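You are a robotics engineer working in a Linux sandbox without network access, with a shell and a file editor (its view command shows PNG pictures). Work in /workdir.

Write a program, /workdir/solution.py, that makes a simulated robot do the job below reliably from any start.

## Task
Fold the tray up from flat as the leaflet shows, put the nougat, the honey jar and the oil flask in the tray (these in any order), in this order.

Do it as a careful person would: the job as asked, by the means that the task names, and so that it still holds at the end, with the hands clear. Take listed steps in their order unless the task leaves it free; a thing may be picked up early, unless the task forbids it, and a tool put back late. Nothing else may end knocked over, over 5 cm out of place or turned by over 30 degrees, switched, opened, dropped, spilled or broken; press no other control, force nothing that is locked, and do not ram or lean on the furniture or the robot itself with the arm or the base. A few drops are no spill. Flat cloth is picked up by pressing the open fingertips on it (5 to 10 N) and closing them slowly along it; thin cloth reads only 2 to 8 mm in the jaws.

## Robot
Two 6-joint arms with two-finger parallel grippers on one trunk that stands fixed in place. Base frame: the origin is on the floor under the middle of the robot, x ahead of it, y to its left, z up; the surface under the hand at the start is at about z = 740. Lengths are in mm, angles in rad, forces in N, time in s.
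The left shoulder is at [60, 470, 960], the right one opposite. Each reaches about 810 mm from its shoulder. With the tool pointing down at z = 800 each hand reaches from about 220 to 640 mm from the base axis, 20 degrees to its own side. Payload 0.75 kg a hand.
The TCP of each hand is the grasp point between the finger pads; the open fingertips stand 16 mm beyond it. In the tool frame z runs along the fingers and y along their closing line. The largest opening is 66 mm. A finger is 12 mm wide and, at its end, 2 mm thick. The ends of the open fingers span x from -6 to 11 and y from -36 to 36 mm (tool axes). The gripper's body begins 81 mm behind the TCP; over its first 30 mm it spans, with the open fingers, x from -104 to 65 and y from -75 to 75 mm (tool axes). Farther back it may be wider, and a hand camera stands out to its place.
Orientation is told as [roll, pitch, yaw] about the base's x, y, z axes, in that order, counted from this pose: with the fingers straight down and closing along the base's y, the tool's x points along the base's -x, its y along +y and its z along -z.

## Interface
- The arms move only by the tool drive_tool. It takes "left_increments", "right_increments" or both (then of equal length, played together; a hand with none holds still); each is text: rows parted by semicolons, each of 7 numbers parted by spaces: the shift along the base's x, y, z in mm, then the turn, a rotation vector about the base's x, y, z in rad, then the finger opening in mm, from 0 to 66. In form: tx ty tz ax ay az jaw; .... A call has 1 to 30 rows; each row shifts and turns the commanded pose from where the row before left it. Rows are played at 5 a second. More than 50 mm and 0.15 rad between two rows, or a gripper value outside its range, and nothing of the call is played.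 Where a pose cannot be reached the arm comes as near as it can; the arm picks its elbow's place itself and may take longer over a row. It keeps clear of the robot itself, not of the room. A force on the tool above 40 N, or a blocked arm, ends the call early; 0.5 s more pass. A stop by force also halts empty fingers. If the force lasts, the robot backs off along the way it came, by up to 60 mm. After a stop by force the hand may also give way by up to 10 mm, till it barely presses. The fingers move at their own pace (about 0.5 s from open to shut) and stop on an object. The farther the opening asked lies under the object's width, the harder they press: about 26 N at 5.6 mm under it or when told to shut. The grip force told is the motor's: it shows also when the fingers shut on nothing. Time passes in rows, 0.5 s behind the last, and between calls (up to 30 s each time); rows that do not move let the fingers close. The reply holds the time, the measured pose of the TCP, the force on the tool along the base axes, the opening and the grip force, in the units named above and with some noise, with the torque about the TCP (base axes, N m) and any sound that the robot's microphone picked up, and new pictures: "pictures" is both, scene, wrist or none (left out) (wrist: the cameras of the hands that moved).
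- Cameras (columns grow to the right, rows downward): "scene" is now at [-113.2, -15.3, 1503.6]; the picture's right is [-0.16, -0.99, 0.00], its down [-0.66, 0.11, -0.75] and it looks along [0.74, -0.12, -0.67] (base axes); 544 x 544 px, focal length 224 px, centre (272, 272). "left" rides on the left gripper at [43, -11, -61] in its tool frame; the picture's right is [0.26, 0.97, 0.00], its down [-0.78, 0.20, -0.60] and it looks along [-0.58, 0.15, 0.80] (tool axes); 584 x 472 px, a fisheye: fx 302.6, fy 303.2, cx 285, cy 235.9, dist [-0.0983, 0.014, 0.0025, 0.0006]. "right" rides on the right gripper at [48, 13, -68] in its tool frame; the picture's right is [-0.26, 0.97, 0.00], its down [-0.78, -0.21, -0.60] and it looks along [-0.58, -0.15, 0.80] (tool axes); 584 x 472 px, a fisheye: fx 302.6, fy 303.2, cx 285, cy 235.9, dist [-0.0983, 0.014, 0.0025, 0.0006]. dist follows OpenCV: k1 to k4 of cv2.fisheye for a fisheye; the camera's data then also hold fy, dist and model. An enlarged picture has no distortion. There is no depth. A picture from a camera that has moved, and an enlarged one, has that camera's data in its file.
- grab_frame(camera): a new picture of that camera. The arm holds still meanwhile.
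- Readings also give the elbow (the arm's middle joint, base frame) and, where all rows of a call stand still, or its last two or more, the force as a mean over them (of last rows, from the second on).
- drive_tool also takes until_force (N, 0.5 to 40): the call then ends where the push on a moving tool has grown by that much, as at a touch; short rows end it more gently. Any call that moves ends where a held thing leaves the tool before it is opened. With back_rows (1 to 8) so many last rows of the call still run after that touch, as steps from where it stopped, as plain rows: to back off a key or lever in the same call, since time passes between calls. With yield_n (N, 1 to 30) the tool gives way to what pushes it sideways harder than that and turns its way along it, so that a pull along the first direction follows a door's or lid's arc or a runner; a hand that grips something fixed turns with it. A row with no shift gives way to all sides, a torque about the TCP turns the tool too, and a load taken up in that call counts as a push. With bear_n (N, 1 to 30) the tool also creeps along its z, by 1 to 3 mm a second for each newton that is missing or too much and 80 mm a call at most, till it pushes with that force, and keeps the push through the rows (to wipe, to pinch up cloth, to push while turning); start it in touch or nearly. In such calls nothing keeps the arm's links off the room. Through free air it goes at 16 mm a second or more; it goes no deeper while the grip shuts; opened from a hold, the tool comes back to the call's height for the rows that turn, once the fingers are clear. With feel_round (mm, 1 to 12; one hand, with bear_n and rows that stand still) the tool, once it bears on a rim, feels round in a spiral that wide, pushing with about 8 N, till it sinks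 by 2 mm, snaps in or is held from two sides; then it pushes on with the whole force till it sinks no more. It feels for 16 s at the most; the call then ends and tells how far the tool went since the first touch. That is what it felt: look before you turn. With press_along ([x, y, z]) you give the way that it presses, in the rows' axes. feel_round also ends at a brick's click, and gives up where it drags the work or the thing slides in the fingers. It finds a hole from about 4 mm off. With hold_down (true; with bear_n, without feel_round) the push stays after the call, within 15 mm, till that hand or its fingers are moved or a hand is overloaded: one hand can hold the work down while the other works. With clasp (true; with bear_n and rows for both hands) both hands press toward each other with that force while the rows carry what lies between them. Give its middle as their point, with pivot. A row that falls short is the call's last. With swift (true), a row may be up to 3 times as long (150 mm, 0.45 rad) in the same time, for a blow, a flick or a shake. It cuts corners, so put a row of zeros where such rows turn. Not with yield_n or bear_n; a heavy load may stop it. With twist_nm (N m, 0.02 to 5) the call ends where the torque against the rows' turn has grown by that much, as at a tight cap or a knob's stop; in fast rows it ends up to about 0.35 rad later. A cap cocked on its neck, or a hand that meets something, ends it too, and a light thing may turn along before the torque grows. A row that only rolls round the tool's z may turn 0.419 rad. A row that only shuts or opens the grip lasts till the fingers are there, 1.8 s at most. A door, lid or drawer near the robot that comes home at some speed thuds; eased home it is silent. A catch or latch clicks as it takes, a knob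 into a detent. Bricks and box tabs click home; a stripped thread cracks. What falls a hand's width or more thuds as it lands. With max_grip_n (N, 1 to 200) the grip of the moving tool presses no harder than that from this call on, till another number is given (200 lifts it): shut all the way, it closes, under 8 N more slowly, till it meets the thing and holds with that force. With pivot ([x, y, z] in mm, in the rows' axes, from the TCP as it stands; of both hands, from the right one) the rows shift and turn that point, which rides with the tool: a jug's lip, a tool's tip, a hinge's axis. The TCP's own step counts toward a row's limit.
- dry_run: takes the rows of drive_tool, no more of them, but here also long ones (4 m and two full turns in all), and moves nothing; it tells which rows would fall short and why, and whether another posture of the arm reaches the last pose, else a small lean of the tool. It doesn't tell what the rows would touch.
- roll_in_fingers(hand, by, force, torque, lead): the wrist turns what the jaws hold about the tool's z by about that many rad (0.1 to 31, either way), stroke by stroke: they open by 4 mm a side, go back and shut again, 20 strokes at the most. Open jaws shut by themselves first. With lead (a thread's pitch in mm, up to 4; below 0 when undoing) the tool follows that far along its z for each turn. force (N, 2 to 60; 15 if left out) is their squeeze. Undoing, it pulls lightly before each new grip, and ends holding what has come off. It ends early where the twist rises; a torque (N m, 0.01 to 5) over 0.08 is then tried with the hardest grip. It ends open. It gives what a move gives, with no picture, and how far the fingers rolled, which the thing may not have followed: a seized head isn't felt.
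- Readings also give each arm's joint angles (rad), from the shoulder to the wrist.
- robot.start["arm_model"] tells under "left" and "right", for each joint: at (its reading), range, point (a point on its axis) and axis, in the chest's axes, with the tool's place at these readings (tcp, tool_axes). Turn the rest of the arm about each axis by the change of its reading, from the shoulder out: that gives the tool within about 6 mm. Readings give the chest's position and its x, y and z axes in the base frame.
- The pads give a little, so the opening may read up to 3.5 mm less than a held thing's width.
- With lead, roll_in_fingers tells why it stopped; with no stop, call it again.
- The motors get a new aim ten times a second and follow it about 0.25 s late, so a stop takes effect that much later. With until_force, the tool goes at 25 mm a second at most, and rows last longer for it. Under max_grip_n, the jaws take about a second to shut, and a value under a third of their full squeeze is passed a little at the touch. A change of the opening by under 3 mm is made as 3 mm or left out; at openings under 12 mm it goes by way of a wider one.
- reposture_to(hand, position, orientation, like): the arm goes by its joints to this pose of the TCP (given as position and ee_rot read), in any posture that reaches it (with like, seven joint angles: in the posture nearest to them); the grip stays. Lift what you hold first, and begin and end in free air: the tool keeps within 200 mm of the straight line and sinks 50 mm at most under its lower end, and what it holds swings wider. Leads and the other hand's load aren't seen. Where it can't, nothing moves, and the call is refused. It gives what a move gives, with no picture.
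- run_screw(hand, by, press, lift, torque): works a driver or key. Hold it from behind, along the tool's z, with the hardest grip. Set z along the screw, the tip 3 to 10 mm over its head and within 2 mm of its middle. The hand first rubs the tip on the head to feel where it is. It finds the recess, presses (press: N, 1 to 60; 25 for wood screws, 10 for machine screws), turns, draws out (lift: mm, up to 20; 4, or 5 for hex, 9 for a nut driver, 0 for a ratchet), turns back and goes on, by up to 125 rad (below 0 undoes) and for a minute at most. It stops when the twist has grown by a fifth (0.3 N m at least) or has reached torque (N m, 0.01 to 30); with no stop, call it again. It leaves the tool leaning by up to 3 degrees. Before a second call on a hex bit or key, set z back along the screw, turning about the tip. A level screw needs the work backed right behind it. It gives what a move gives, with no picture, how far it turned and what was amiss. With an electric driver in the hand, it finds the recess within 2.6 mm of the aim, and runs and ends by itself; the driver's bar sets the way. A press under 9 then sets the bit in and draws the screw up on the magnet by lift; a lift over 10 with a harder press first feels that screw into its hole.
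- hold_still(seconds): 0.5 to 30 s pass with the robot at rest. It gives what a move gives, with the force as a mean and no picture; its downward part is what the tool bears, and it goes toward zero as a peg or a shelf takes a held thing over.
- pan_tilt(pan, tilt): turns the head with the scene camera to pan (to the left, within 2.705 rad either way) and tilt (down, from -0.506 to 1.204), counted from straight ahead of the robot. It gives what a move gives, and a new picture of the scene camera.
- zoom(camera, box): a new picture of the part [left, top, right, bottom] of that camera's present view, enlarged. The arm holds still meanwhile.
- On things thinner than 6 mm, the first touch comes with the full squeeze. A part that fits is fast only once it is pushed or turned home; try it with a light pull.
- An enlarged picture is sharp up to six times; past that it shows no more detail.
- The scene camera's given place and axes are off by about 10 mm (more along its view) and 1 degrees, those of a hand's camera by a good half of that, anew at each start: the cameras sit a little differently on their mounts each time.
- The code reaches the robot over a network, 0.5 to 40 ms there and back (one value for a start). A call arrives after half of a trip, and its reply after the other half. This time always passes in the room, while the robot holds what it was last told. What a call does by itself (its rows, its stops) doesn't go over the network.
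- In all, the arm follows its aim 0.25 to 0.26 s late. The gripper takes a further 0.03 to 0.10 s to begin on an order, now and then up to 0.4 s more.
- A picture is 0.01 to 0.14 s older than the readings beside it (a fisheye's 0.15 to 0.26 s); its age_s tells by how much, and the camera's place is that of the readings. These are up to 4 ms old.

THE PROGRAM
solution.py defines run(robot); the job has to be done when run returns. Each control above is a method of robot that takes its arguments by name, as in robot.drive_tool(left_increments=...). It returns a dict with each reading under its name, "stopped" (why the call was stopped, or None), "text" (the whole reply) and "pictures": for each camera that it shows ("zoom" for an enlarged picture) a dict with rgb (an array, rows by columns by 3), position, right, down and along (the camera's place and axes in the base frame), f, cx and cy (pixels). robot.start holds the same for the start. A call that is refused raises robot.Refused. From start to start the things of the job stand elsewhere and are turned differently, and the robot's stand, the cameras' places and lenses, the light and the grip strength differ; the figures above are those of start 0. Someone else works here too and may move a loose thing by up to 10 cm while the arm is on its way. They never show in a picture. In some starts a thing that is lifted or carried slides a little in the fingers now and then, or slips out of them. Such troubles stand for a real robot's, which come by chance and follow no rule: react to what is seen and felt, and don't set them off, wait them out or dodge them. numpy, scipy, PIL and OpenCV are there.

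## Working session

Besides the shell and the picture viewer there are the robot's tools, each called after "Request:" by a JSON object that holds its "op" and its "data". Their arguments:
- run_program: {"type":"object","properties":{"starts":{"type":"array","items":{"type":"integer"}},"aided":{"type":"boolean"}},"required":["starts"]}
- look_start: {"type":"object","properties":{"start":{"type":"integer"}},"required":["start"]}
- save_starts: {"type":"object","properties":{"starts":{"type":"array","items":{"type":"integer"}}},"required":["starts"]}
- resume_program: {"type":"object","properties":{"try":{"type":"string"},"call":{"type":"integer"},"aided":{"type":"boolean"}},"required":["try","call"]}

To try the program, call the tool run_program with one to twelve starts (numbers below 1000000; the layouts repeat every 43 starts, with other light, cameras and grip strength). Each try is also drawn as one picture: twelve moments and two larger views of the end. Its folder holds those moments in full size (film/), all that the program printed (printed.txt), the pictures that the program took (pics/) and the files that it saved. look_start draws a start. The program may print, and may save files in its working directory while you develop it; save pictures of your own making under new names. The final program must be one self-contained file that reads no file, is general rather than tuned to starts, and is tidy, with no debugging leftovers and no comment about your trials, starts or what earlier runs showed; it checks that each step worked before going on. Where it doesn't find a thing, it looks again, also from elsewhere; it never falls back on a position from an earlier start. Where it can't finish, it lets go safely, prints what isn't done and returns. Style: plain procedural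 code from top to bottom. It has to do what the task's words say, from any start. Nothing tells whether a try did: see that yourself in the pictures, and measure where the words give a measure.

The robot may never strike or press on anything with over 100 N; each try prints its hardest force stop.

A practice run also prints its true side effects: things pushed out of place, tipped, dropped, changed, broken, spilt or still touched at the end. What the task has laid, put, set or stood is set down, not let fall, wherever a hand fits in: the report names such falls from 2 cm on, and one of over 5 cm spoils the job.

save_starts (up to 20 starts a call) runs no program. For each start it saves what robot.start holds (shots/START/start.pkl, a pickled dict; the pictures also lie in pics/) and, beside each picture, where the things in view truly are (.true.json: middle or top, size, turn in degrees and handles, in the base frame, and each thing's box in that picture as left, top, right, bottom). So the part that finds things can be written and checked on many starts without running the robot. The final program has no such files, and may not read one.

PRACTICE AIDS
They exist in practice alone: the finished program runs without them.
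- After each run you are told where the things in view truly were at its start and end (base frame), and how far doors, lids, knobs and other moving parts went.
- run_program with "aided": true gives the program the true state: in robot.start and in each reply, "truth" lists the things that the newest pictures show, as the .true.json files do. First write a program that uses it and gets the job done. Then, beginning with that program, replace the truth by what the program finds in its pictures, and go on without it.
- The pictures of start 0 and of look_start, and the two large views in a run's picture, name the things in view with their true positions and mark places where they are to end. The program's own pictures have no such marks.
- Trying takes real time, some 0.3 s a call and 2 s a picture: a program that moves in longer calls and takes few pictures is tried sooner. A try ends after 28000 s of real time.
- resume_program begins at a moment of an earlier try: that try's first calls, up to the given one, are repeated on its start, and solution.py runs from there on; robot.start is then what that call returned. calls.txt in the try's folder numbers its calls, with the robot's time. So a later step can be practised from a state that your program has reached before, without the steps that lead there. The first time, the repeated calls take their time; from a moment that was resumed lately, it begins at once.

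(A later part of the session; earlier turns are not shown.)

Request:
{"op": "run_program", "data": {"starts": [32,33,34,35,36,37,38,39,40,41,42], "aided": false}}

```text
start 32: the program ran to its end; ended at 1254 s after 915 calls; force stops 0; side effects: none; picture: runs/083_start32/film.png
truly, at the start (base frame, mm): tray middle [240.0, 7.0, 741.0], turned -109.0 degrees; nougat middle [489.0, 172.0, 756.0], turned -127.0 degrees; tray inside top [243.0, 5.0, 743.0], turned -109.0 degrees; honey jar middle [407.0, 320.0, 772.0], turned -64.0 degrees; oil flask middle [285.0, -402.0, 803.0], turned -158.0 degrees; tray left back ear middle [374.0, 112.0, 741.0], turned to 0.0 degrees (shut 90.0, open 0.0); tray left inner wall middle [308.0, 199.0, 741.0], turned to 0.0 degrees (shut 90.0, open 0.0); tray left wall top middle [298.0, 171.0, 741.0], turned to 0.0 degrees (shut 90.0, open 0.0); tray left outer wall middle [288.0, 143.0, 741.0], turned to 0.0 degrees (shut 90.0, open 0.0); tray right back ear middle [278.0, -160.0, 741.0], turned to 0.0 degrees (shut 90.0, open 0.0); tray left front ear middle [201.0, 173.0, 741.0], turned to 0.0 degrees (shut 90.0, open 0.0); tray back wall middle [327.0, -24.0, 741.0], turned to 0.0 degrees (shut 90.0, open 0.0); tray right outer wall middle [191.0, -130.0, 741.0], turned to 0.0 degrees (shut 90.0, open 0.0); tray right wall top middle [181.0, -158.0, 741.0], turned to 0.0 degrees (shut 90.0, open 0.0); gift tray leaflet middle [667.0, 80.0, 873.0], turned -89.0 degrees; tray right inner wall middle [172.0, -186.0, 741.0], turned to 0.0 degrees (shut 90.0, open 0.0)
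truly, at the end (base frame, mm): tray middle [411.0, 61.0, 741.0], turned -82.0 degrees; nougat middle [558.0, 491.0, 756.0], turned -180.0 degrees; tray inside top [415.0, 61.0, 743.0], turned -82.0 degrees; honey jar middle [400.0, 490.0, 772.0], turned -34.0 degrees; oil flask middle [340.0, -491.0, 803.0], turned 172.0 degrees; tray left wall top middle [395.0, 175.0, 795.0], turned to 85.6 degrees (shut 90.0, open 0.0); tray left outer wall middle [395.0, 178.0, 768.0], turned to 89.5 degrees (shut 90.0, open 0.0); tray left inner wall middle [396.0, 171.0, 769.0], turned to 93.6 degrees (shut 90.0, open 0.0); tray left back ear middle [432.0, 180.0, 767.0], turned to 89.6 degrees (shut 90.0, open 0.0); tray right inner wall middle [437.0, -136.0, 764.0], turned to 9.6 degrees (shut 90.0, open 0.0); tray right front ear middle [381.0, -82.0, 767.0], turned to 39.2 degrees (shut 90.0, open 0.0); tray front wall middle [344.0, 52.0, 768.0], turned to 88.0 degrees (shut 90.0, open 0.0); tray right wall top middle [434.0, -112.0, 747.0], turned to 22.1 degrees (shut 90.0, open 0.0)
truly, parts that move: tray left back ear turns from 90 (shut) to 0 (open) degrees: 0 at the start, 0 to 148 on the way, 89.6 at the end; tray left inner wall turns from 90 (shut) to 0 (open) degrees: 0 at the start, 0 to 114.7 on the way, 93.6 at the end; tray left wall top turns from 90 (shut) to 0 (open) degrees: 0 at the start, 0 to 99.1 on the way, 85.6 at the end; tray left outer wall turns from 90 (shut) to 0 (open) degrees: 0 at the start, -0.1 to 90.5 on the way, 89.5 at the end; tray right back ear turns from 90 (shut) to 0 (open) degrees: 0 at the start, -6.6 to 148 on the way, 86.4 at the end; tray left front ear turns from 90 (shut) to 0 (open) degrees: 0 at the start, -24 to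 150.9 on the way, 89.6 at the end; tray back wall turns from 90 (shut) to 0 (open) degrees: 0 at the start, -0.2 to 131.7 on the way, 89 at the end; tray right outer wall turns from 90 (shut) to 0 (open) degrees: 0 at the start, -0.1 to 21.6 on the way, 4.4 at the end
Not done: the tray is not folded, and the three things are not in it (an end wall does not close).

start 33: the program ran to its end; ended at 1108 s after 797 calls; force stops 0; side effects: none; picture: runs/083_start33/film.png
truly, at the start (base frame, mm): tray middle [354.0, -65.0, 741.0], turned -114.0 degrees; nougat middle [476.0, 334.0, 756.0], turned -25.0 degrees; tray inside top [357.0, -67.0, 743.0], turned -114.0 degrees; honey jar middle [379.0, 249.0, 772.0], turned 23.0 degrees; oil flask middle [399.0, -350.0, 803.0], turned 79.0 degrees; tray left front ear middle [327.0, 104.0, 741.0], turned to 0.0 degrees (shut 90.0, open 0.0); tray right outer wall middle [296.0, -198.0, 741.0], turned to 0.0 degrees (shut 90.0, open 0.0); tray right wall top middle [284.0, -225.0, 741.0], turned to 0.0 degrees (shut 90.0, open 0.0); tray left inner wall middle [435.0, 122.0, 741.0], turned to 0.0 degrees (shut 90.0, open 0.0); tray left wall top middle [424.0, 95.0, 741.0], turned to 0.0 degrees (shut 90.0, open 0.0); tray right back ear middle [380.0, -234.0, 741.0], turned to 0.0 degrees (shut 90.0, open 0.0); tray left outer wall middle [412.0, 68.0, 741.0], turned to 0.0 degrees (shut 90.0, open 0.0); tray right front ear middle [212.0, -161.0, 741.0], turned to 0.0 degrees (shut 90.0, open 0.0); tray right inner wall middle [272.0, -252.0, 741.0], turned to 0.0 degrees (shut 90.0, open 0.0); tray back wall middle [439.0, -102.0, 741.0], turned to 0.0 degrees (shut 90.0, open 0.0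); tray front wall middle [268.0, -28.0, 741.0], turned to 0.0 degrees (shut 90.0, open 0.0)
truly, at the end (base frame, mm): tray middle [389.0, -6.0, 741.0], turned -91.0 degrees; nougat middle [393.0, 59.0, 759.0], turned -91.0 degrees; tray inside top [393.0, -6.0, 743.0], turned -91.0 degrees; honey jar middle [394.0, -18.0, 775.0], turned -37.0 degrees; oil flask middle [390.0, -79.0, 806.0], turned 153.0 degrees; tray left wall top middle [392.0, 109.0, 795.0], turned to 86.3 degrees (shut 90.0, open 0.0); tray right wall top middle [386.0, -121.0, 795.0], turned to 85.1 degrees (shut 90.0, open 0.0); tray left front ear middle [354.0, 110.0, 767.0], turned to 89.6 degrees (shut 90.0, open 0.0); tray left outer wall middle [392.0, 112.0, 768.0], turned to 89.5 degrees (shut 90.0, open 0.0); tray left inner wall middle [391.0, 105.0, 769.0], turned to 92.9 degrees (shut 90.0, open 0.0); tray right outer wall middle [386.0, -125.0, 768.0], turned to 89.5 degrees (shut 90.0, open 0.0); tray right inner wall middle [386.0, -117.0, 769.0], turned to 94.1 degrees (shut 90.0, open 0.0)
truly, parts that move: tray left front ear turns from 90 (shut) to 0 (open) degrees: 0 at the start, -19.8 to 149.5 on the way, 89.6 at the end; tray right outer wall turns from 90 (shut) to 0 (open) degrees: 0 at the start, -0.1 to 90.5 on the way, 89.5 at the end; tray right wall top turns from 90 (shut) to 0 (open) degrees: 0 at the start, 0 to 98.6 on the way, 85.1 at the end; tray left inner wall turns from 90 (shut) to 0 (open) degrees: 0 at the start, 0 to 111 on the way, 92.9 at the end; tray left wall top turns from 90 (shut) to 0 (open) degrees: 0 at the start, -1.4 to 98.5 on the way, 86.3 at the end; tray right back ear turns from 90 (shut) to 0 (open) degrees: 0 at the start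, -0.1 to 147.2 on the way, 89.6 at the end; tray left outer wall turns from 90 (shut) to 0 (open) degrees: 0 at the start, -0.1 to 90.6 on the way, 89.5 at the end; tray right front ear turns from 90 (shut) to 0 (open) degrees: 0 at the start, -19.8 to 148.6 on the way, 89.6 at the end
Done: the tray is folded, and the nougat, the honey jar and the oil flask are in it.

start 34: the program ran to its end; ended at 1109 s after 787 calls; force stops 0; side effects: none; picture: runs/083_start34/film.png
truly, at the start (base frame, mm): tray middle [350.0, -12.0, 741.0], turned -121.0 degrees; nougat middle [369.0, 366.0, 756.0], turned -3.0 degrees; tray inside top [353.0, -15.0, 743.0], turned -121.0 degrees; honey jar middle [304.0, 277.0, 772.0], turned 19.0 degrees; oil flask middle [470.0, -392.0, 803.0], turned -125.0 degrees; tray right outer wall middle [275.0, -136.0, 741.0], turned to 0.0 degrees (shut 90.0, open 0.0); tray right back ear middle [353.0, -184.0, 741.0], turned to 0.0 degrees (shut 90.0, open 0.0); tray right wall top middle [259.0, -162.0, 741.0], turned to 0.0 degrees (shut 90.0, open 0.0); tray back wall middle [430.0, -61.0, 741.0], turned to 0.0 degrees (shut 90.0, open 0.0); tray right inner wall middle [244.0, -187.0, 741.0], turned to 0.0 degrees (shut 90.0, open 0.0); tray right front ear middle [196.0, -88.0, 741.0], turned to 0.0 degrees (shut 90.0, open 0.0); tray left front ear middle [347.0, 159.0, 741.0], turned to 0.0 degrees (shut 90.0, open 0.0); tray front wall middle [270.0, 36.0, 741.0], turned to 0.0 degrees (shut 90.0, open 0.0); tray left outer wall middle [425.0, 111.0, 741.0], turned to 0.0 degrees (shut 90.0, open 0.0); tray left wall top middle [441.0, 137.0, 741.0], turned to 0.0 degrees (shut 90.0, open 0.0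); tray left inner wall middle [456.0, 162.0, 741.0], turned to 0.0 degrees (shut 90.0, open 0.0)
truly, at the end (base frame, mm): tray middle [374.0, 2.0, 741.0], turned -91.0 degrees; nougat middle [378.0, 65.0, 759.0], turned -91.0 degrees; tray inside top [378.0, 2.0, 743.0], turned -91.0 degrees; honey jar middle [377.0, -8.0, 775.0], turned -56.0 degrees; oil flask middle [377.0, -72.0, 806.0], turned -51.0 degrees; tray left wall top middle [375.0, 118.0, 795.0], turned to 84.4 degrees (shut 90.0, open 0.0); tray right wall top middle [372.0, -113.0, 795.0], turned to 84.6 degrees (shut 90.0, open 0.0); tray left front ear middle [338.0, 118.0, 767.0], turned to 89.6 degrees (shut 90.0, open 0.0); tray left outer wall middle [375.0, 121.0, 768.0], turned to 89.5 degrees (shut 90.0, open 0.0); tray left inner wall middle [375.0, 114.0, 769.0], turned to 94.8 degrees (shut 90.0, open 0.0); tray right outer wall middle [372.0, -116.0, 768.0], turned to 89.5 degrees (shut 90.0, open 0.0); tray right inner wall middle [372.0, -109.0, 769.0], turned to 94.6 degrees (shut 90.0, open 0.0)
truly, parts that move: tray right outer wall turns from 90 (shut) to 0 (open) degrees: 0 at the start, -0.1 to 90.5 on the way, 89.5 at the end; tray right back ear turns from 90 (shut) to 0 (open) degrees: 0 at the start, -0.1 to 149.3 on the way, 89.6 at the end; tray right wall top turns from 90 (shut) to 0 (open) degrees: 0 at the start, -0.1 to 99.3 on the way, 84.6 at the end; tray back wall turns from 90 (shut) to 0 (open) degrees: 0 at the start, 0 to 131.3 on the way, 89.3 at the end; tray right inner wall turns from 90 (shut) to 0 (open) degrees: 0 at the start, 0 to 109.9 on the way, 94.6 at the end; tray right front ear turns from 90 (shut) to 0 (open) degrees: 0 at the start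, -23 to 150.6 on the way, 89.6 at the end; tray left front ear turns from 90 (shut) to 0 (open) degrees: 0 at the start, -23 to 148.8 on the way, 89.6 at the end; tray front wall turns from 90 (shut) to 0 (open) degrees: 0 at the start, 0 to 144.4 on the way, 89.4 at the end
Done: the tray is folded, and the nougat, the honey jar and the oil flask are in it.

start 35: the program ran to its end; ended at 1100 s after 797 calls; force stops 0; side effects: none; picture: runs/083_start35/film.png
truly, at the start (base frame, mm): tray middle [451.0, -41.0, 741.0], turned -84.0 degrees; nougat middle [269.0, 322.0, 756.0], turned -133.0 degrees; tray inside top [455.0, -41.0, 743.0], turned -84.0 degrees; honey jar middle [561.0, 255.0, 772.0], turned -80.0 degrees; oil flask middle [514.0, -362.0, 803.0], turned 48.0 degrees; tray left wall top middle [432.0, 133.0, 741.0], turned to 0.0 degrees (shut 90.0, open 0.0); tray left inner wall middle [429.0, 162.0, 741.0], turned to 0.0 degrees (shut 90.0, open 0.0); tray left outer wall middle [435.0, 103.0, 741.0], turned to 0.0 degrees (shut 90.0, open 0.0); tray left front ear middle [344.0, 93.0, 741.0], turned to 0.0 degrees (shut 90.0, open 0.0); tray left back ear middle [526.0, 112.0, 741.0], turned to 0.0 degrees (shut 90.0, open 0.0); tray right front ear middle [375.0, -195.0, 741.0], turned to 0.0 degrees (shut 90.0, open 0.0); tray right outer wall middle [466.0, -185.0, 741.0], turned to 0.0 degrees (shut 90.0, open 0.0); tray right wall top middle [469.0, -215.0, 741.0], turned to 0.0 degrees (shut 90.0, open 0.0); tray right inner wall middle [473.0, -244.0, 741.0], turned to 0.0 degrees (shut 90.0, open 0.0); tray front wall middle [358.0, -51.0, 741.0], turned to 0.0 degrees (shut 90.0, open 0.0); tray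 back wall middle [543.0, -31.0, 741.0], turned to 0.0 degrees (shut 90.0, open 0.0)
truly, at the end (base frame, mm): tray middle [391.0, 0.0, 741.0], turned -90.0 degrees; nougat middle [394.0, 62.0, 759.0], turned -90.0 degrees; tray inside top [395.0, 0.0, 743.0], turned -90.0 degrees; honey jar middle [393.0, -12.0, 775.0], turned -130.0 degrees; oil flask middle [394.0, -73.0, 806.0], turned 124.0 degrees; tray left wall top middle [390.0, 115.0, 795.0], turned to 84.6 degrees (shut 90.0, open 0.0); tray right wall top middle [391.0, -116.0, 795.0], turned to 84.6 degrees (shut 90.0, open 0.0); tray left outer wall middle [390.0, 118.0, 768.0], turned to 89.5 degrees (shut 90.0, open 0.0); tray left inner wall middle [390.0, 111.0, 769.0], turned to 94.5 degrees (shut 90.0, open 0.0); tray right outer wall middle [391.0, -119.0, 768.0], turned to 89.5 degrees (shut 90.0, open 0.0); tray right inner wall middle [391.0, -112.0, 769.0], turned to 94.6 degrees (shut 90.0, open 0.0)
truly, parts that move: tray left wall top turns from 90 (shut) to 0 (open) degrees: 0 at the start, 0 to 99 on the way, 84.6 at the end; tray left inner wall turns from 90 (shut) to 0 (open) degrees: 0 at the start, 0 to 111.4 on the way, 94.5 at the end; tray left outer wall turns from 90 (shut) to 0 (open) degrees: 0 at the start, -0.1 to 90.6 on the way, 89.5 at the end; tray left front ear turns from 90 (shut) to 0 (open) degrees: 0 at the start, -23 to 149.1 on the way, 89.6 at the end; tray left back ear turns from 90 (shut) to 0 (open) degrees: 0 at the start, -0.1 to 149.6 on the way, 89.6 at the end; tray right front ear turns from 90 (shut) to 0 (open) degrees: 0 at the start, -23 to 149.6 on the way, 89.6 at the end; tray right outer wall turns from 90 (shut) to 0 (open) degrees: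 0 at the start, -0.1 to 90.5 on the way, 89.5 at the end; tray right wall top turns from 90 (shut) to 0 (open) degrees: 0 at the start, -0.2 to 98.6 on the way, 84.6 at the end
Done: the tray is folded, and the nougat, the honey jar and the oil flask are in it.

start 36: the program ran to its end; ended at 1066 s after 770 calls; force stops 1, the hardest at 40 N; side effects: none; picture: runs/083_start36/film.png
truly, at the start (base frame, mm): tray middle [410.0, 178.0, 741.0], turned -51.0 degrees; nougat middle [485.0, 446.0, 756.0], turned -88.0 degrees; tray inside top [413.0, 181.0, 743.0], turned -51.0 degrees; honey jar middle [384.0, 435.0, 772.0], turned 172.0 degrees; oil flask middle [341.0, -230.0, 803.0], turned 48.0 degrees; tray front wall middle [337.0, 120.0, 741.0], turned to 0.0 degrees (shut 90.0, open 0.0); tray right front ear middle [428.0, 8.0, 741.0], turned to 0.0 degrees (shut 90.0, open 0.0); tray left back ear middle [392.0, 348.0, 741.0], turned to 0.0 degrees (shut 90.0, open 0.0); tray left inner wall middle [283.0, 338.0, 741.0], turned to 0.0 degrees (shut 90.0, open 0.0); tray left wall top middle [301.0, 315.0, 741.0], turned to 0.0 degrees (shut 90.0, open 0.0); tray left front ear middle [248.0, 234.0, 741.0], turned to 0.0 degrees (shut 90.0, open 0.0); tray right outer wall middle [501.0, 65.0, 741.0], turned to 0.0 degrees (shut 90.0, open 0.0); tray left outer wall middle [320.0, 291.0, 741.0], turned to 0.0 degrees (shut 90.0, open 0.0); tray right wall top middle [519.0, 41.0, 741.0], turned to 0.0 degrees (shut 90.0, open 0.0); tray right inner wall middle [537.0, 18.0, 741.0], turned to 0.0 degrees (shut 90.0, open 0.0); tray back wall middle [483.0, 236.0, 741.0], turned to 0.0 degrees (shut 90.0, open 0.0)
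truly, at the end (base frame, mm): tray middle [389.0, 1.0, 741.0], turned -89.0 degrees; nougat middle [388.0, 64.0, 759.0], turned -90.0 degrees; tray inside top [393.0, 1.0, 743.0], turned -89.0 degrees; honey jar middle [388.0, -10.0, 775.0], turned 80.0 degrees; oil flask middle [388.0, -72.0, 806.0], turned 94.0 degrees; tray left wall top middle [388.0, 116.0, 795.0], turned to 84.5 degrees (shut 90.0, open 0.0); tray right wall top middle [390.0, -115.0, 795.0], turned to 85.9 degrees (shut 90.0, open 0.0); tray left front ear middle [351.0, 115.0, 767.0], turned to 89.6 degrees (shut 90.0, open 0.0); tray left outer wall middle [388.0, 119.0, 768.0], turned to 89.5 degrees (shut 90.0, open 0.0); tray left inner wall middle [388.0, 112.0, 769.0], turned to 94.7 degrees (shut 90.0, open 0.0); tray right outer wall middle [390.0, -118.0, 768.0], turned to 89.5 degrees (shut 90.0, open 0.0); tray right inner wall middle [390.0, -111.0, 769.0], turned to 93.3 degrees (shut 90.0, open 0.0)
truly, parts that move: tray front wall turns from 90 (shut) to 0 (open) degrees: 0 at the start, 0 to 143.2 on the way, 89.4 at the end; tray right front ear turns from 90 (shut) to 0 (open) degrees: 0 at the start, -19.8 to 147.7 on the way, 89.6 at the end; tray left back ear turns from 90 (shut) to 0 (open) degrees: 0 at the start, 0 to 149 on the way, 89.6 at the end; tray left inner wall turns from 90 (shut) to 0 (open) degrees: 0 at the start, 0 to 114.8 on the way, 94.7 at the end; tray left wall top turns from 90 (shut) to 0 (open) degrees: 0 at the start, -0.2 to 98.9 on the way, 84.5 at the end; tray left front ear turns from 90 (shut) to 0 (open) degrees: 0 at the start, -19.8 to 150 on the way, 89.6 at the end; tray right outer wall turns from 90 (shut) to 0 (open) degrees: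 0 at the start, -0.1 to 90.5 on the way, 89.5 at the end; tray left outer wall turns from 90 (shut) to 0 (open) degrees: 0 at the start, -0.1 to 90.6 on the way, 89.5 at the end
Done: the tray is folded, and the nougat, the honey jar and the oil flask are in it.

start 37: the program ran to its end; ended at 1116 s after 794 calls; force stops 0; side effects: none; picture: runs/083_start37/film.png
truly, at the start (base frame, mm): tray middle [365.0, -113.0, 741.0], turned -84.0 degrees; nougat middle [410.0, 248.0, 756.0], turned -34.0 degrees; tray inside top [369.0, -112.0, 743.0], turned -84.0 degrees; honey jar middle [374.0, 389.0, 772.0], turned -109.0 degrees; oil flask middle [579.0, -459.0, 803.0], turned 129.0 degrees; tray right outer wall middle [381.0, -257.0, 741.0], turned to 0.0 degrees (shut 90.0, open 0.0); tray left inner wall middle [343.0, 90.0, 741.0], turned to 0.0 degrees (shut 90.0, open 0.0); tray right wall top middle [384.0, -287.0, 741.0], turned to 0.0 degrees (shut 90.0, open 0.0); tray left wall top middle [346.0, 61.0, 741.0], turned to 0.0 degrees (shut 90.0, open 0.0); tray back wall middle [458.0, -103.0, 741.0], turned to 0.0 degrees (shut 90.0, open 0.0); tray right back ear middle [472.0, -246.0, 741.0], turned to 0.0 degrees (shut 90.0, open 0.0); tray front wall middle [272.0, -123.0, 741.0], turned to 0.0 degrees (shut 90.0, open 0.0); tray right front ear middle [289.0, -267.0, 741.0], turned to 0.0 degrees (shut 90.0, open 0.0); tray left outer wall middle [349.0, 31.0, 741.0], turned to 0.0 degrees (shut 90.0, open 0.0); tray right inner wall middle [387.0, -316.0, 741.0], turned to 0.0 degrees (shut 90.0, open 0.0); tray left front ear middle [258.0, 21.0, 741.0], turned to 0.0 degrees (shut 90.0, open 0.0)
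truly, at the end (base frame, mm): tray middle [384.0, 2.0, 741.0], turned -90.0 degrees; nougat middle [385.0, 64.0, 759.0], turned -89.0 degrees; tray inside top [388.0, 2.0, 743.0], turned -90.0 degrees; honey jar middle [386.0, -12.0, 775.0], turned 175.0 degrees; oil flask middle [387.0, -70.0, 806.0], turned -142.0 degrees; tray left wall top middle [383.0, 117.0, 795.0], turned to 85.3 degrees (shut 90.0, open 0.0); tray right wall top middle [384.0, -113.0, 795.0], turned to 85.2 degrees (shut 90.0, open 0.0); tray left outer wall middle [383.0, 120.0, 768.0], turned to 89.5 degrees (shut 90.0, open 0.0); tray left inner wall middle [383.0, 113.0, 769.0], turned to 93.9 degrees (shut 90.0, open 0.0); tray right outer wall middle [384.0, -117.0, 768.0], turned to 89.5 degrees (shut 90.0, open 0.0); tray right inner wall middle [384.0, -110.0, 769.0], turned to 94.0 degrees (shut 90.0, open 0.0)
truly, parts that move: tray right outer wall turns from 90 (shut) to 0 (open) degrees: 0 at the start, -0.1 to 90.5 on the way, 89.5 at the end; tray left inner wall turns from 90 (shut) to 0 (open) degrees: 0 at the start, -1 to 109 on the way, 93.9 at the end; tray right wall top turns from 90 (shut) to 0 (open) degrees: 0 at the start, 0 to 98.9 on the way, 85.2 at the end; tray left wall top turns from 90 (shut) to 0 (open) degrees: 0 at the start, -1.4 to 99.2 on the way, 85.3 at the end; tray back wall turns from 90 (shut) to 0 (open) degrees: 0 at the start, 0 to 132.2 on the way, 89.8 at the end; tray right back ear turns from 90 (shut) to 0 (open) degrees: 0 at the start, 0 to 149.1 on the way, 89.6 at the end; tray front wall turns from 90 (shut) to 0 (open) degrees: 0 at the start, 0 to 142.1 on the way, 89.4 at the end; tray right front ear turns from 90 (shut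) to 0 (open) degrees: 0 at the start, -16.8 to 149.1 on the way, 89.6 at the end
Done: the tray is folded, and the nougat, the honey jar and the oil flask are in it.

start 38: the program ran to its end; ended at 1062 s after 789 calls; force stops 0; side effects: none; picture: runs/083_start38/film.png
truly, at the start (base frame, mm): tray middle [416.0, 32.0, 741.0], turned -115.0 degrees; nougat middle [599.0, 178.0, 756.0], turned -4.0 degrees; tray inside top [419.0, 30.0, 743.0], turned -115.0 degrees; honey jar middle [472.0, 337.0, 772.0], turned -40.0 degrees; oil flask middle [415.0, -391.0, 803.0], turned 39.0 degrees; tray right wall top middle [342.0, -127.0, 741.0], turned to 0.0 degrees (shut 90.0, open 0.0); tray right outer wall middle [355.0, -100.0, 741.0], turned to 0.0 degrees (shut 90.0, open 0.0); tray right inner wall middle [330.0, -154.0, 741.0], turned to 0.0 degrees (shut 90.0, open 0.0); tray right front ear middle [271.0, -61.0, 741.0], turned to 0.0 degrees (shut 90.0, open 0.0); tray right back ear middle [438.0, -138.0, 741.0], turned to 0.0 degrees (shut 90.0, open 0.0); tray front wall middle [331.0, 71.0, 741.0], turned to 0.0 degrees (shut 90.0, open 0.0); tray back wall middle [500.0, -8.0, 741.0], turned to 0.0 degrees (shut 90.0, open 0.0); tray left front ear middle [393.0, 201.0, 741.0], turned to 0.0 degrees (shut 90.0, open 0.0); tray left outer wall middle [477.0, 163.0, 741.0], turned to 0.0 degrees (shut 90.0, open 0.0); tray left wall top middle [489.0, 190.0, 741.0], turned to 0.0 degrees (shut 90.0, open 0.0); gift tray leaflet middle [699.0, -125.0, 873.0], turned -93.0 degrees
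truly, at the end (base frame, mm): tray middle [386.0, -3.0, 741.0], turned -91.0 degrees; nougat middle [389.0, 55.0, 759.0], turned -91.0 degrees; tray inside top [390.0, -3.0, 743.0], turned -91.0 degrees; honey jar middle [388.0, -15.0, 775.0], turned -116.0 degrees; oil flask middle [387.0, -79.0, 806.0], turned 114.0 degrees; tray left wall top middle [388.0, 112.0, 795.0], turned to 85.8 degrees (shut 90.0, open 0.0); tray right wall top middle [385.0, -118.0, 795.0], turned to 85.9 degrees (shut 90.0, open 0.0); tray left front ear middle [351.0, 113.0, 767.0], turned to 89.6 degrees (shut 90.0, open 0.0); tray left outer wall middle [388.0, 115.0, 768.0], turned to 89.5 degrees (shut 90.0, open 0.0); tray left inner wall middle [388.0, 108.0, 769.0], turned to 93.4 degrees (shut 90.0, open 0.0); tray right outer wall middle [385.0, -122.0, 768.0], turned to 89.5 degrees (shut 90.0, open 0.0); tray right inner wall middle [385.0, -114.0, 769.0], turned to 93.3 degrees (shut 90.0, open 0.0)
truly, parts that move: tray right wall top turns from 90 (shut) to 0 (open) degrees: 0 at the start, 0 to 98.9 on the way, 85.9 at the end; tray right outer wall turns from 90 (shut) to 0 (open) degrees: 0 at the start, -0.1 to 90.5 on the way, 89.5 at the end; tray right inner wall turns from 90 (shut) to 0 (open) degrees: 0 at the start, 0 to 109.1 on the way, 93.3 at the end; tray right front ear turns from 90 (shut) to 0 (open) degrees: 0 at the start, -21.1 to 148.6 on the way, 89.6 at the end; tray right back ear turns from 90 (shut) to 0 (open) degrees: 0 at the start, -0.1 to 148.9 on the way, 89.6 at the end; tray front wall turns from 90 (shut) to 0 (open) degrees: 0 at the start, 0 to 143.7 on the way, 89.4 at the end; tray back wall turns from 90 (shut) to 0 (open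) degrees: 0 at the start, 0 to 131.9 on the way, 89.9 at the end; tray left front ear turns from 90 (shut) to 0 (open) degrees: 0 at the start, -21.1 to 148.2 on the way, 89.6 at the end
Done: the tray is folded, and the nougat, the honey jar and the oil flask are in it.

start 39: the program ran to its end; ended at 1062 s after 772 calls; force stops 1, the hardest at 40 N; side effects: none; picture: runs/083_start39/film.png
truly, at the start (base frame, mm): tray middle [395.0, 2.0, 741.0], turned -93.0 degrees; nougat middle [403.0, 268.0, 756.0], turned 52.0 degrees; tray inside top [399.0, 2.0, 743.0], turned -93.0 degrees; honey jar middle [627.0, 324.0, 772.0], turned -4.0 degrees; oil flask middle [414.0, -357.0, 803.0], turned -158.0 degrees; tray left inner wall middle [406.0, 206.0, 741.0], turned to 0.0 degrees (shut 90.0, open 0.0); tray left wall top middle [405.0, 177.0, 741.0], turned to 0.0 degrees (shut 90.0, open 0.0); tray left outer wall middle [403.0, 147.0, 741.0], turned to 0.0 degrees (shut 90.0, open 0.0); tray left front ear middle [311.0, 151.0, 741.0], turned to 0.0 degrees (shut 90.0, open 0.0); tray left back ear middle [494.0, 141.0, 741.0], turned to 0.0 degrees (shut 90.0, open 0.0); tray right front ear middle [295.0, -137.0, 741.0], turned to 0.0 degrees (shut 90.0, open 0.0); tray right outer wall middle [386.0, -143.0, 741.0], turned to 0.0 degrees (shut 90.0, open 0.0); tray right wall top middle [385.0, -173.0, 741.0], turned to 0.0 degrees (shut 90.0, open 0.0); tray right inner wall middle [383.0, -202.0, 741.0], turned to 0.0 degrees (shut 90.0, open 0.0); tray front wall middle [302.0, 7.0, 741.0], turned to 0.0 degrees (shut 90.0, open 0.0); tray right back ear middle [478.0, -147.0, 741.0], turned to 0.0 degrees (shut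 90.0, open 0.0)
truly, at the end (base frame, mm): tray middle [383.0, 2.0, 741.0], turned -92.0 degrees; nougat middle [388.0, 63.0, 759.0], turned -92.0 degrees; tray inside top [387.0, 2.0, 743.0], turned -92.0 degrees; honey jar middle [387.0, -8.0, 775.0], turned -81.0 degrees; oil flask middle [383.0, -68.0, 806.0], turned -82.0 degrees; tray left wall top middle [387.0, 117.0, 795.0], turned to 86.1 degrees (shut 90.0, open 0.0); tray right wall top middle [379.0, -113.0, 795.0], turned to 86.1 degrees (shut 90.0, open 0.0); tray left front ear middle [350.0, 119.0, 767.0], turned to 89.6 degrees (shut 90.0, open 0.0); tray left outer wall middle [388.0, 121.0, 768.0], turned to 89.5 degrees (shut 90.0, open 0.0); tray left inner wall middle [387.0, 113.0, 769.0], turned to 93.1 degrees (shut 90.0, open 0.0); tray right outer wall middle [379.0, -116.0, 768.0], turned to 89.5 degrees (shut 90.0, open 0.0); tray right inner wall middle [380.0, -109.0, 769.0], turned to 93.1 degrees (shut 90.0, open 0.0)
truly, parts that move: tray left inner wall turns from 90 (shut) to 0 (open) degrees: 0 at the start, 0 to 108 on the way, 93.1 at the end; tray left wall top turns from 90 (shut) to 0 (open) degrees: 0 at the start, 0 to 98.2 on the way, 86.1 at the end; tray left outer wall turns from 90 (shut) to 0 (open) degrees: 0 at the start, -0.1 to 90.5 on the way, 89.5 at the end; tray left front ear turns from 90 (shut) to 0 (open) degrees: 0 at the start, -23.8 to 149.3 on the way, 89.6 at the end; tray left back ear turns from 90 (shut) to 0 (open) degrees: 0 at the start, -0.2 to 150.1 on the way, 89.6 at the end; tray right front ear turns from 90 (shut) to 0 (open) degrees: 0 at the start, -23.8 to 149.7 on the way, 89.6 at the end; tray right outer wall turns from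 90 (shut) to 0 (open) degrees: 0 at the start, -0.1 to 90.5 on the way, 89.5 at the end; tray right wall top turns from 90 (shut) to 0 (open) degrees: 0 at the start, 0 to 99.3 on the way, 86.1 at the end
Done: the tray is folded, and the nougat, the honey jar and the oil flask are in it.

start 40: the program ran to its end; ended at 1023 s after 720 calls; force stops 0; side effects: none; picture: runs/083_start40/film.png
truly, at the start (base frame, mm): tray middle [436.0, 61.0, 741.0], turned -88.0 degrees; nougat middle [321.0, 303.0, 756.0], turned -78.0 degrees; tray inside top [440.0, 61.0, 743.0], turned -88.0 degrees; honey jar middle [637.0, 284.0, 772.0], turned -160.0 degrees; oil flask middle [419.0, -390.0, 803.0], turned 113.0 degrees; tray left inner wall middle [428.0, 265.0, 741.0], turned to 0.0 degrees (shut 90.0, open 0.0); tray right front ear middle [350.0, -87.0, 741.0], turned to 0.0 degrees (shut 90.0, open 0.0); tray left wall top middle [429.0, 236.0, 741.0], turned to 0.0 degrees (shut 90.0, open 0.0); tray left outer wall middle [430.0, 206.0, 741.0], turned to 0.0 degrees (shut 90.0, open 0.0); tray right wall top middle [442.0, -114.0, 741.0], turned to 0.0 degrees (shut 90.0, open 0.0); tray right outer wall middle [441.0, -84.0, 741.0], turned to 0.0 degrees (shut 90.0, open 0.0); tray right inner wall middle [444.0, -143.0, 741.0], turned to 0.0 degrees (shut 90.0, open 0.0); tray left back ear middle [522.0, 209.0, 741.0], turned to 0.0 degrees (shut 90.0, open 0.0); tray left front ear middle [338.0, 202.0, 741.0], turned to 0.0 degrees (shut 90.0, open 0.0); tray front wall middle [342.0, 58.0, 741.0], turned to 0.0 degrees (shut 90.0, open 0.0); tray right back ear middle [533.0, -80.0, 741.0], turned to 0.0 degrees (shut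 90.0, open 0.0)
truly, at the end (base frame, mm): tray middle [388.0, -2.0, 741.0], turned -90.0 degrees; nougat middle [389.0, 59.0, 759.0], turned -91.0 degrees; tray inside top [392.0, -2.0, 743.0], turned -90.0 degrees; honey jar middle [390.0, -13.0, 775.0], turned 124.0 degrees; oil flask middle [388.0, -74.0, 806.0], turned -171.0 degrees; tray left wall top middle [388.0, 114.0, 795.0], turned to 85.5 degrees (shut 90.0, open 0.0); tray right wall top middle [387.0, -117.0, 795.0], turned to 85.6 degrees (shut 90.0, open 0.0); tray left front ear middle [351.0, 114.0, 767.0], turned to 89.6 degrees (shut 90.0, open 0.0); tray left outer wall middle [388.0, 117.0, 768.0], turned to 89.5 degrees (shut 90.0, open 0.0); tray right outer wall middle [387.0, -120.0, 768.0], turned to 89.5 degrees (shut 90.0, open 0.0); tray left inner wall middle [388.0, 110.0, 769.0], turned to 93.7 degrees (shut 90.0, open 0.0); tray right inner wall middle [387.0, -113.0, 769.0], turned to 93.6 degrees (shut 90.0, open 0.0)
truly, parts that move: tray left inner wall turns from 90 (shut) to 0 (open) degrees: 0 at the start, 0 to 112.6 on the way, 93.7 at the end; tray right front ear turns from 90 (shut) to 0 (open) degrees: 0 at the start, -26.3 to 147.6 on the way, 89.6 at the end; tray left wall top turns from 90 (shut) to 0 (open) degrees: 0 at the start, 0 to 99.4 on the way, 85.5 at the end; tray left outer wall turns from 90 (shut) to 0 (open) degrees: 0 at the start, -0.1 to 90.6 on the way, 89.5 at the end; tray right wall top turns from 90 (shut) to 0 (open) degrees: 0 at the start, -0.1 to 98.5 on the way, 85.6 at the end; tray right outer wall turns from 90 (shut) to 0 (open) degrees: 0 at the start, -0.1 to 90.5 on the way, 89.5 at the end; tray right inner wall turns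 from 90 (shut) to 0 (open) degrees: 0 at the start, 0 to 110.5 on the way, 93.6 at the end; tray left back ear turns from 90 (shut) to 0 (open) degrees: 0 at the start, 0 to 148.6 on the way, 89.6 at the end
Done: the tray is folded, and the nougat, the honey jar and the oil flask are in it.

start 41: the program ran to its end; ended at 1076 s after 778 calls; force stops 0; side effects: none; picture: runs/083_start41/film.png
truly, at the start (base frame, mm): tray middle [368.0, 17.0, 741.0], turned -94.0 degrees; nougat middle [475.0, 340.0, 756.0], turned 113.0 degrees; tray inside top [372.0, 17.0, 743.0], turned -94.0 degrees; honey jar middle [323.0, 288.0, 772.0], turned -82.0 degrees; oil flask middle [415.0, -387.0, 803.0], turned -152.0 degrees; tray left inner wall middle [382.0, 221.0, 741.0], turned to 0.0 degrees (shut 90.0, open 0.0); tray left wall top middle [380.0, 192.0, 741.0], turned to 0.0 degrees (shut 90.0, open 0.0); tray left back ear middle [469.0, 155.0, 741.0], turned to 0.0 degrees (shut 90.0, open 0.0); tray left outer wall middle [378.0, 162.0, 741.0], turned to 0.0 degrees (shut 90.0, open 0.0); tray right outer wall middle [358.0, -127.0, 741.0], turned to 0.0 degrees (shut 90.0, open 0.0); tray right wall top middle [356.0, -157.0, 741.0], turned to 0.0 degrees (shut 90.0, open 0.0); tray right front ear middle [267.0, -121.0, 741.0], turned to 0.0 degrees (shut 90.0, open 0.0); tray left front ear middle [286.0, 168.0, 741.0], turned to 0.0 degrees (shut 90.0, open 0.0); tray right inner wall middle [354.0, -186.0, 741.0], turned to 0.0 degrees (shut 90.0, open 0.0); tray right back ear middle [450.0, -133.0, 741.0], turned to 0.0 degrees (shut 90.0, open 0.0); tray front wall middle [275.0, 24.0, 741.0], turned to 0.0 degrees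 (shut 90.0, open 0.0)
truly, at the end (base frame, mm): tray middle [370.0, -1.0, 741.0], turned -91.0 degrees; nougat middle [376.0, 62.0, 759.0], turned 89.0 degrees; tray inside top [374.0, -2.0, 743.0], turned -91.0 degrees; honey jar middle [374.0, -14.0, 775.0], turned -143.0 degrees; oil flask middle [370.0, -71.0, 806.0], turned -78.0 degrees; tray left wall top middle [372.0, 114.0, 795.0], turned to 84.4 degrees (shut 90.0, open 0.0); tray right wall top middle [369.0, -117.0, 795.0], turned to 86.0 degrees (shut 90.0, open 0.0); tray left outer wall middle [372.0, 117.0, 768.0], turned to 89.5 degrees (shut 90.0, open 0.0); tray left front ear middle [335.0, 114.0, 767.0], turned to 89.6 degrees (shut 90.0, open 0.0); tray left inner wall middle [372.0, 110.0, 769.0], turned to 94.8 degrees (shut 90.0, open 0.0); tray right outer wall middle [369.0, -120.0, 768.0], turned to 89.5 degrees (shut 90.0, open 0.0); tray right inner wall middle [369.0, -113.0, 769.0], turned to 93.2 degrees (shut 90.0, open 0.0)
truly, parts that move: tray left inner wall turns from 90 (shut) to 0 (open) degrees: 0 at the start, 0 to 110.9 on the way, 94.8 at the end; tray left wall top turns from 90 (shut) to 0 (open) degrees: 0 at the start, 0 to 98.4 on the way, 84.4 at the end; tray left back ear turns from 90 (shut) to 0 (open) degrees: 0 at the start, 0 to 148.7 on the way, 89.6 at the end; tray left outer wall turns from 90 (shut) to 0 (open) degrees: 0 at the start, -0.1 to 90.6 on the way, 89.5 at the end; tray right outer wall turns from 90 (shut) to 0 (open) degrees: 0 at the start, -0.1 to 90.5 on the way, 89.5 at the end; tray right wall top turns from 90 (shut) to 0 (open) degrees: 0 at the start, 0 to 99.2 on the way, 86 at the end; tray right front ear turns from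 90 (shut) to 0 (open) degrees: 0 at the start, -20.5 to 150.6 on the way, 89.6 at the end; tray left front ear turns from 90 (shut) to 0 (open) degrees: 0 at the start, -20.5 to 148 on the way, 89.6 at the end
Done: the tray is folded, and the nougat, the honey jar and the oil flask are in it.

start 42: the program ran to its end; ended at 1059 s after 764 calls; force stops 0; side effects: none; picture: runs/083_start42/film.png
truly, at the start (base frame, mm): tray middle [402.0, -27.0, 741.0], turned -94.0 degrees; nougat middle [320.0, 302.0, 756.0], turned -46.0 degrees; tray inside top [406.0, -27.0, 743.0], turned -94.0 degrees; honey jar middle [538.0, 267.0, 772.0], turned 112.0 degrees; oil flask middle [624.0, -328.0, 803.0], turned -20.0 degrees; tray right front ear middle [301.0, -165.0, 741.0], turned to 0.0 degrees (shut 90.0, open 0.0); tray left front ear middle [320.0, 123.0, 741.0], turned to 0.0 degrees (shut 90.0, open 0.0); tray right outer wall middle [393.0, -172.0, 741.0], turned to 0.0 degrees (shut 90.0, open 0.0); tray right wall top middle [391.0, -202.0, 741.0], turned to 0.0 degrees (shut 90.0, open 0.0); tray right inner wall middle [389.0, -231.0, 741.0], turned to 0.0 degrees (shut 90.0, open 0.0); tray left wall top middle [414.0, 147.0, 741.0], turned to 0.0 degrees (shut 90.0, open 0.0); tray left outer wall middle [412.0, 117.0, 741.0], turned to 0.0 degrees (shut 90.0, open 0.0); tray left inner wall middle [416.0, 177.0, 741.0], turned to 0.0 degrees (shut 90.0, open 0.0); tray front wall middle [309.0, -21.0, 741.0], turned to 0.0 degrees (shut 90.0, open 0.0); tray right back ear middle [484.0, -177.0, 741.0], turned to 0.0 degrees (shut 90.0, open 0.0); tray left back ear middle [503.0, 111.0, 741.0], turned to 0.0 degrees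 (shut 90.0, open 0.0)
truly, at the end (base frame, mm): tray middle [389.0, -5.0, 741.0], turned -89.0 degrees; nougat middle [390.0, 59.0, 759.0], turned -88.0 degrees; tray inside top [393.0, -5.0, 743.0], turned -89.0 degrees; honey jar middle [390.0, -16.0, 775.0], turned 54.0 degrees; oil flask middle [392.0, -80.0, 806.0], turned 56.0 degrees; tray left wall top middle [386.0, 110.0, 795.0], turned to 85.8 degrees (shut 90.0, open 0.0); tray right wall top middle [391.0, -120.0, 795.0], turned to 85.4 degrees (shut 90.0, open 0.0); tray left outer wall middle [386.0, 113.0, 768.0], turned to 89.5 degrees (shut 90.0, open 0.0); tray left inner wall middle [386.0, 106.0, 769.0], turned to 93.4 degrees (shut 90.0, open 0.0); tray right outer wall middle [391.0, -124.0, 768.0], turned to 89.5 degrees (shut 90.0, open 0.0); tray right inner wall middle [391.0, -116.0, 769.0], turned to 93.8 degrees (shut 90.0, open 0.0)
truly, parts that move: tray right front ear turns from 90 (shut) to 0 (open) degrees: 0 at the start, -19 to 150 on the way, 89.6 at the end; tray left front ear turns from 90 (shut) to 0 (open) degrees: 0 at the start, -19 to 150.4 on the way, 89.6 at the end; tray right outer wall turns from 90 (shut) to 0 (open) degrees: 0 at the start, -0.1 to 90.5 on the way, 89.5 at the end; tray right wall top turns from 90 (shut) to 0 (open) degrees: 0 at the start, 0 to 98.5 on the way, 85.4 at the end; tray right inner wall turns from 90 (shut) to 0 (open) degrees: 0 at the start, 0 to 110.5 on the way, 93.8 at the end; tray left wall top turns from 90 (shut) to 0 (open) degrees: 0 at the start, 0 to 99.1 on the way, 85.8 at the end; tray left outer wall turns from 90 (shut) to 0 (open) degrees: 0 at the start, -0.1 to 90.6 on the way, 89.5 at the end; tray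 left inner wall turns from 90 (shut) to 0 (open) degrees: 0 at the start, 0 to 110.5 on the way, 93.4 at the end
Done: the tray is folded, and the nougat, the honey jar and the oil flask are in it.
```

```bash
cd /workdir && cp solution.py old/final_083.py && mkdir -p old/083 && cp src/*.py old/083/ && ls runs/083_start32/pics | grep png | tail -42 | tr '\n' ' '; echo; grep -n "grab_frame\|zoom" runs/083_start32/calls.txt | tail -32 | cut -d: -f2 | tr '\n' ';'; cat mont.py lg.sh
```

```text
359_right.png 379_right.png 389_left.png 410_left.png 432_left.png 444_right.png 467_right.png 487_right.png 503_right.png 519_right.png 522_zoom.png 523_zoom.png 524_zoom.png 533_right.png 547_left.png 572_left.png 584_left.png 619_left.png 634_left.png 647_left.png 661_right.png 682_right.png 695_right.png 698_right.png 719_right.png 735_right.png 749_right.png 752_right.png 768_right.png 784_right.png 801_right.png 812_right.png 815_right.png 833_right.png 853_right.png 873_right.png 885_right.png 888_right.png 909_right.png 927_right.png 953_right.png 964_right.png 
472 648.7 s zoom;473 648.9 s zoom;474 649.0 s zoom;482 663.7 s grab_frame;496 681.2 s grab_frame;520 712.8 s grab_frame;531 737.7 s grab_frame;565 782.1 s grab_frame;580 802.4 s grab_frame;592 821.4 s grab_frame;606 839.3 s grab_frame;626 867.9 s grab_frame;639 894.2 s grab_frame;642 897.3 s grab_frame;662 917.4 s grab_frame;678 936.6 s grab_frame;691 962.9 s grab_frame;694 966.0 s grab_frame;710 983.3 s grab_frame;726 1000.9 s grab_frame;742 1020.5 s grab_frame;753 1045.1 s grab_frame;756 1048.2 s grab_frame;773 1066.2 s grab_frame;793 1086.7 s grab_frame;813 1109.6 s grab_frame;824 1134.5 s grab_frame;827 1137.6 s grab_frame;848 1159.1 s grab_frame;866 1178.3 s grab_frame;891 1211.2 s grab_frame;902 1236.2 s grab_frame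;import sys,cv2,numpy as np
def mont(files,out,cols=2,scale=1.0,labels=None):
    ims=[cv2.imread(f) if isinstance(f,str) else f for f in files]
    ims=[cv2.resize(i,None,fx=scale,fy=scale,interpolation=cv2.INTER_AREA if scale<1 else cv2.INTER_CUBIC) for i in ims]
    h=max(i.shape[0] for i in ims); w=max(i.shape[1] for i in ims)
    rows=(len(ims)+cols-1)//cols
    M=np.zeros((rows*h,cols*w,3),np.uint8)
    for k,i in enumerate(ims):
        r,c=divmod(k,cols); M[r*h:r*h+i.shape[0],c*w:c*w+i.shape[1]]=i
        lab=labels[k] if labels else (files[k].split('/')[-1][:-4] if isinstance(files[k],str) else '')
        cv2.putText(M,lab,(c*w+3,r*h+14),0,0.45,(0,255,255),1)
    cv2.imwrite(out,M)
if __name__=='__main__':
    mont(sys.argv[4:],sys.argv[1],int(sys.argv[2]),float(sys.argv[3]))
f=$(find runs/$1* -name log.txt|head -1); awk -v a=$2 -v b=$3 '$1>=a && $1<=b' $f
```

View /workdir/runs/083_start32/film.png

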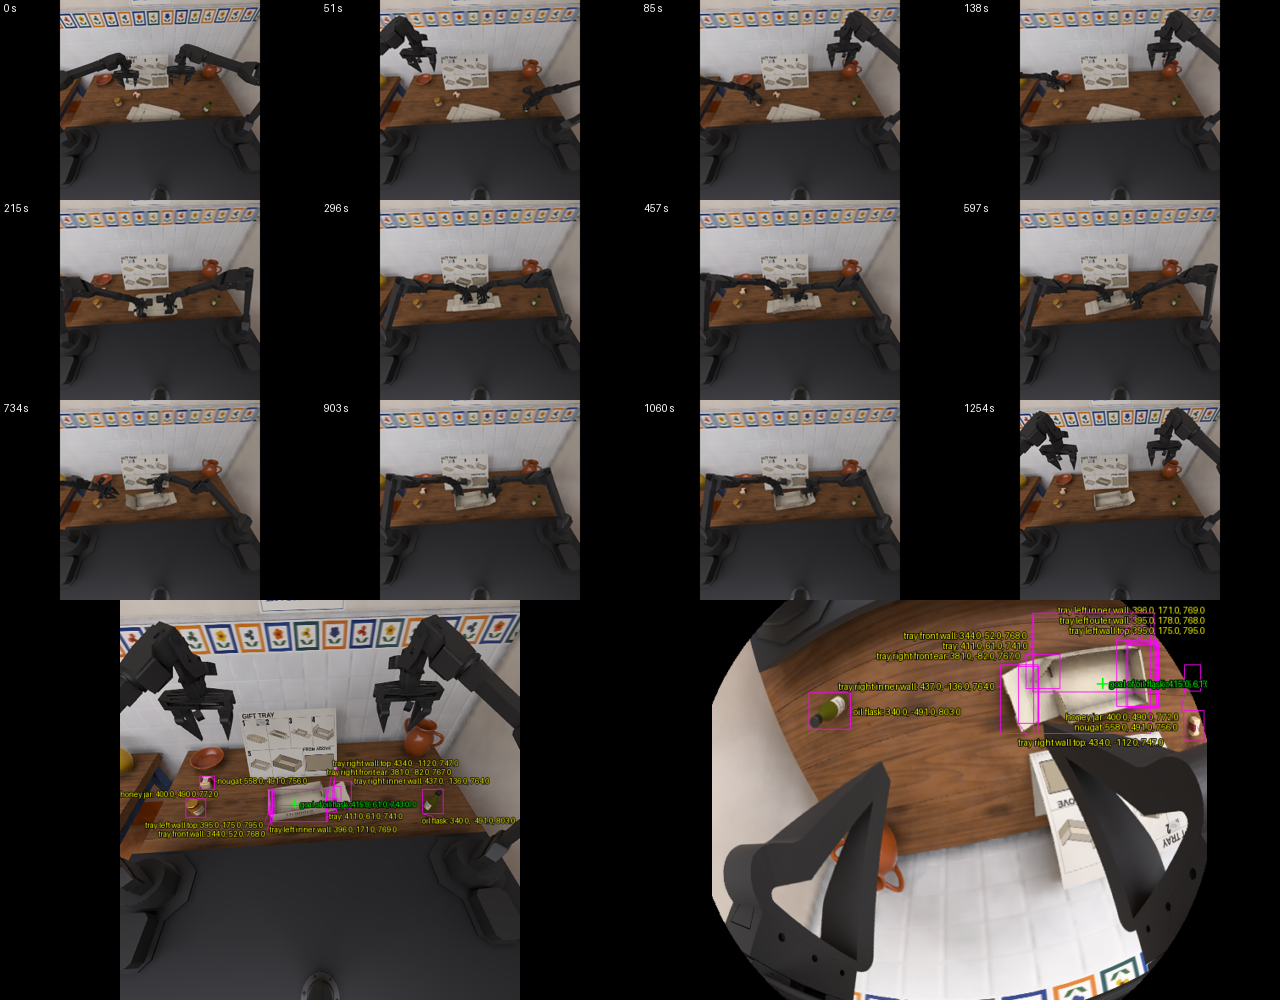

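```bash
cd /workdir && P=runs/083_start32/pics && python3 mont.py tmp/v.png 4 0.72 $P/432_left.png $P/444_right.png $P/467_right.png $P/487_right.png $P/503_right.png $P/519_right.png $P/533_right.png $P/661_right.png $P/682_right.png $P/695_right.png $P/719_right.png $P/749_right.png
```

```text
(no output)
```

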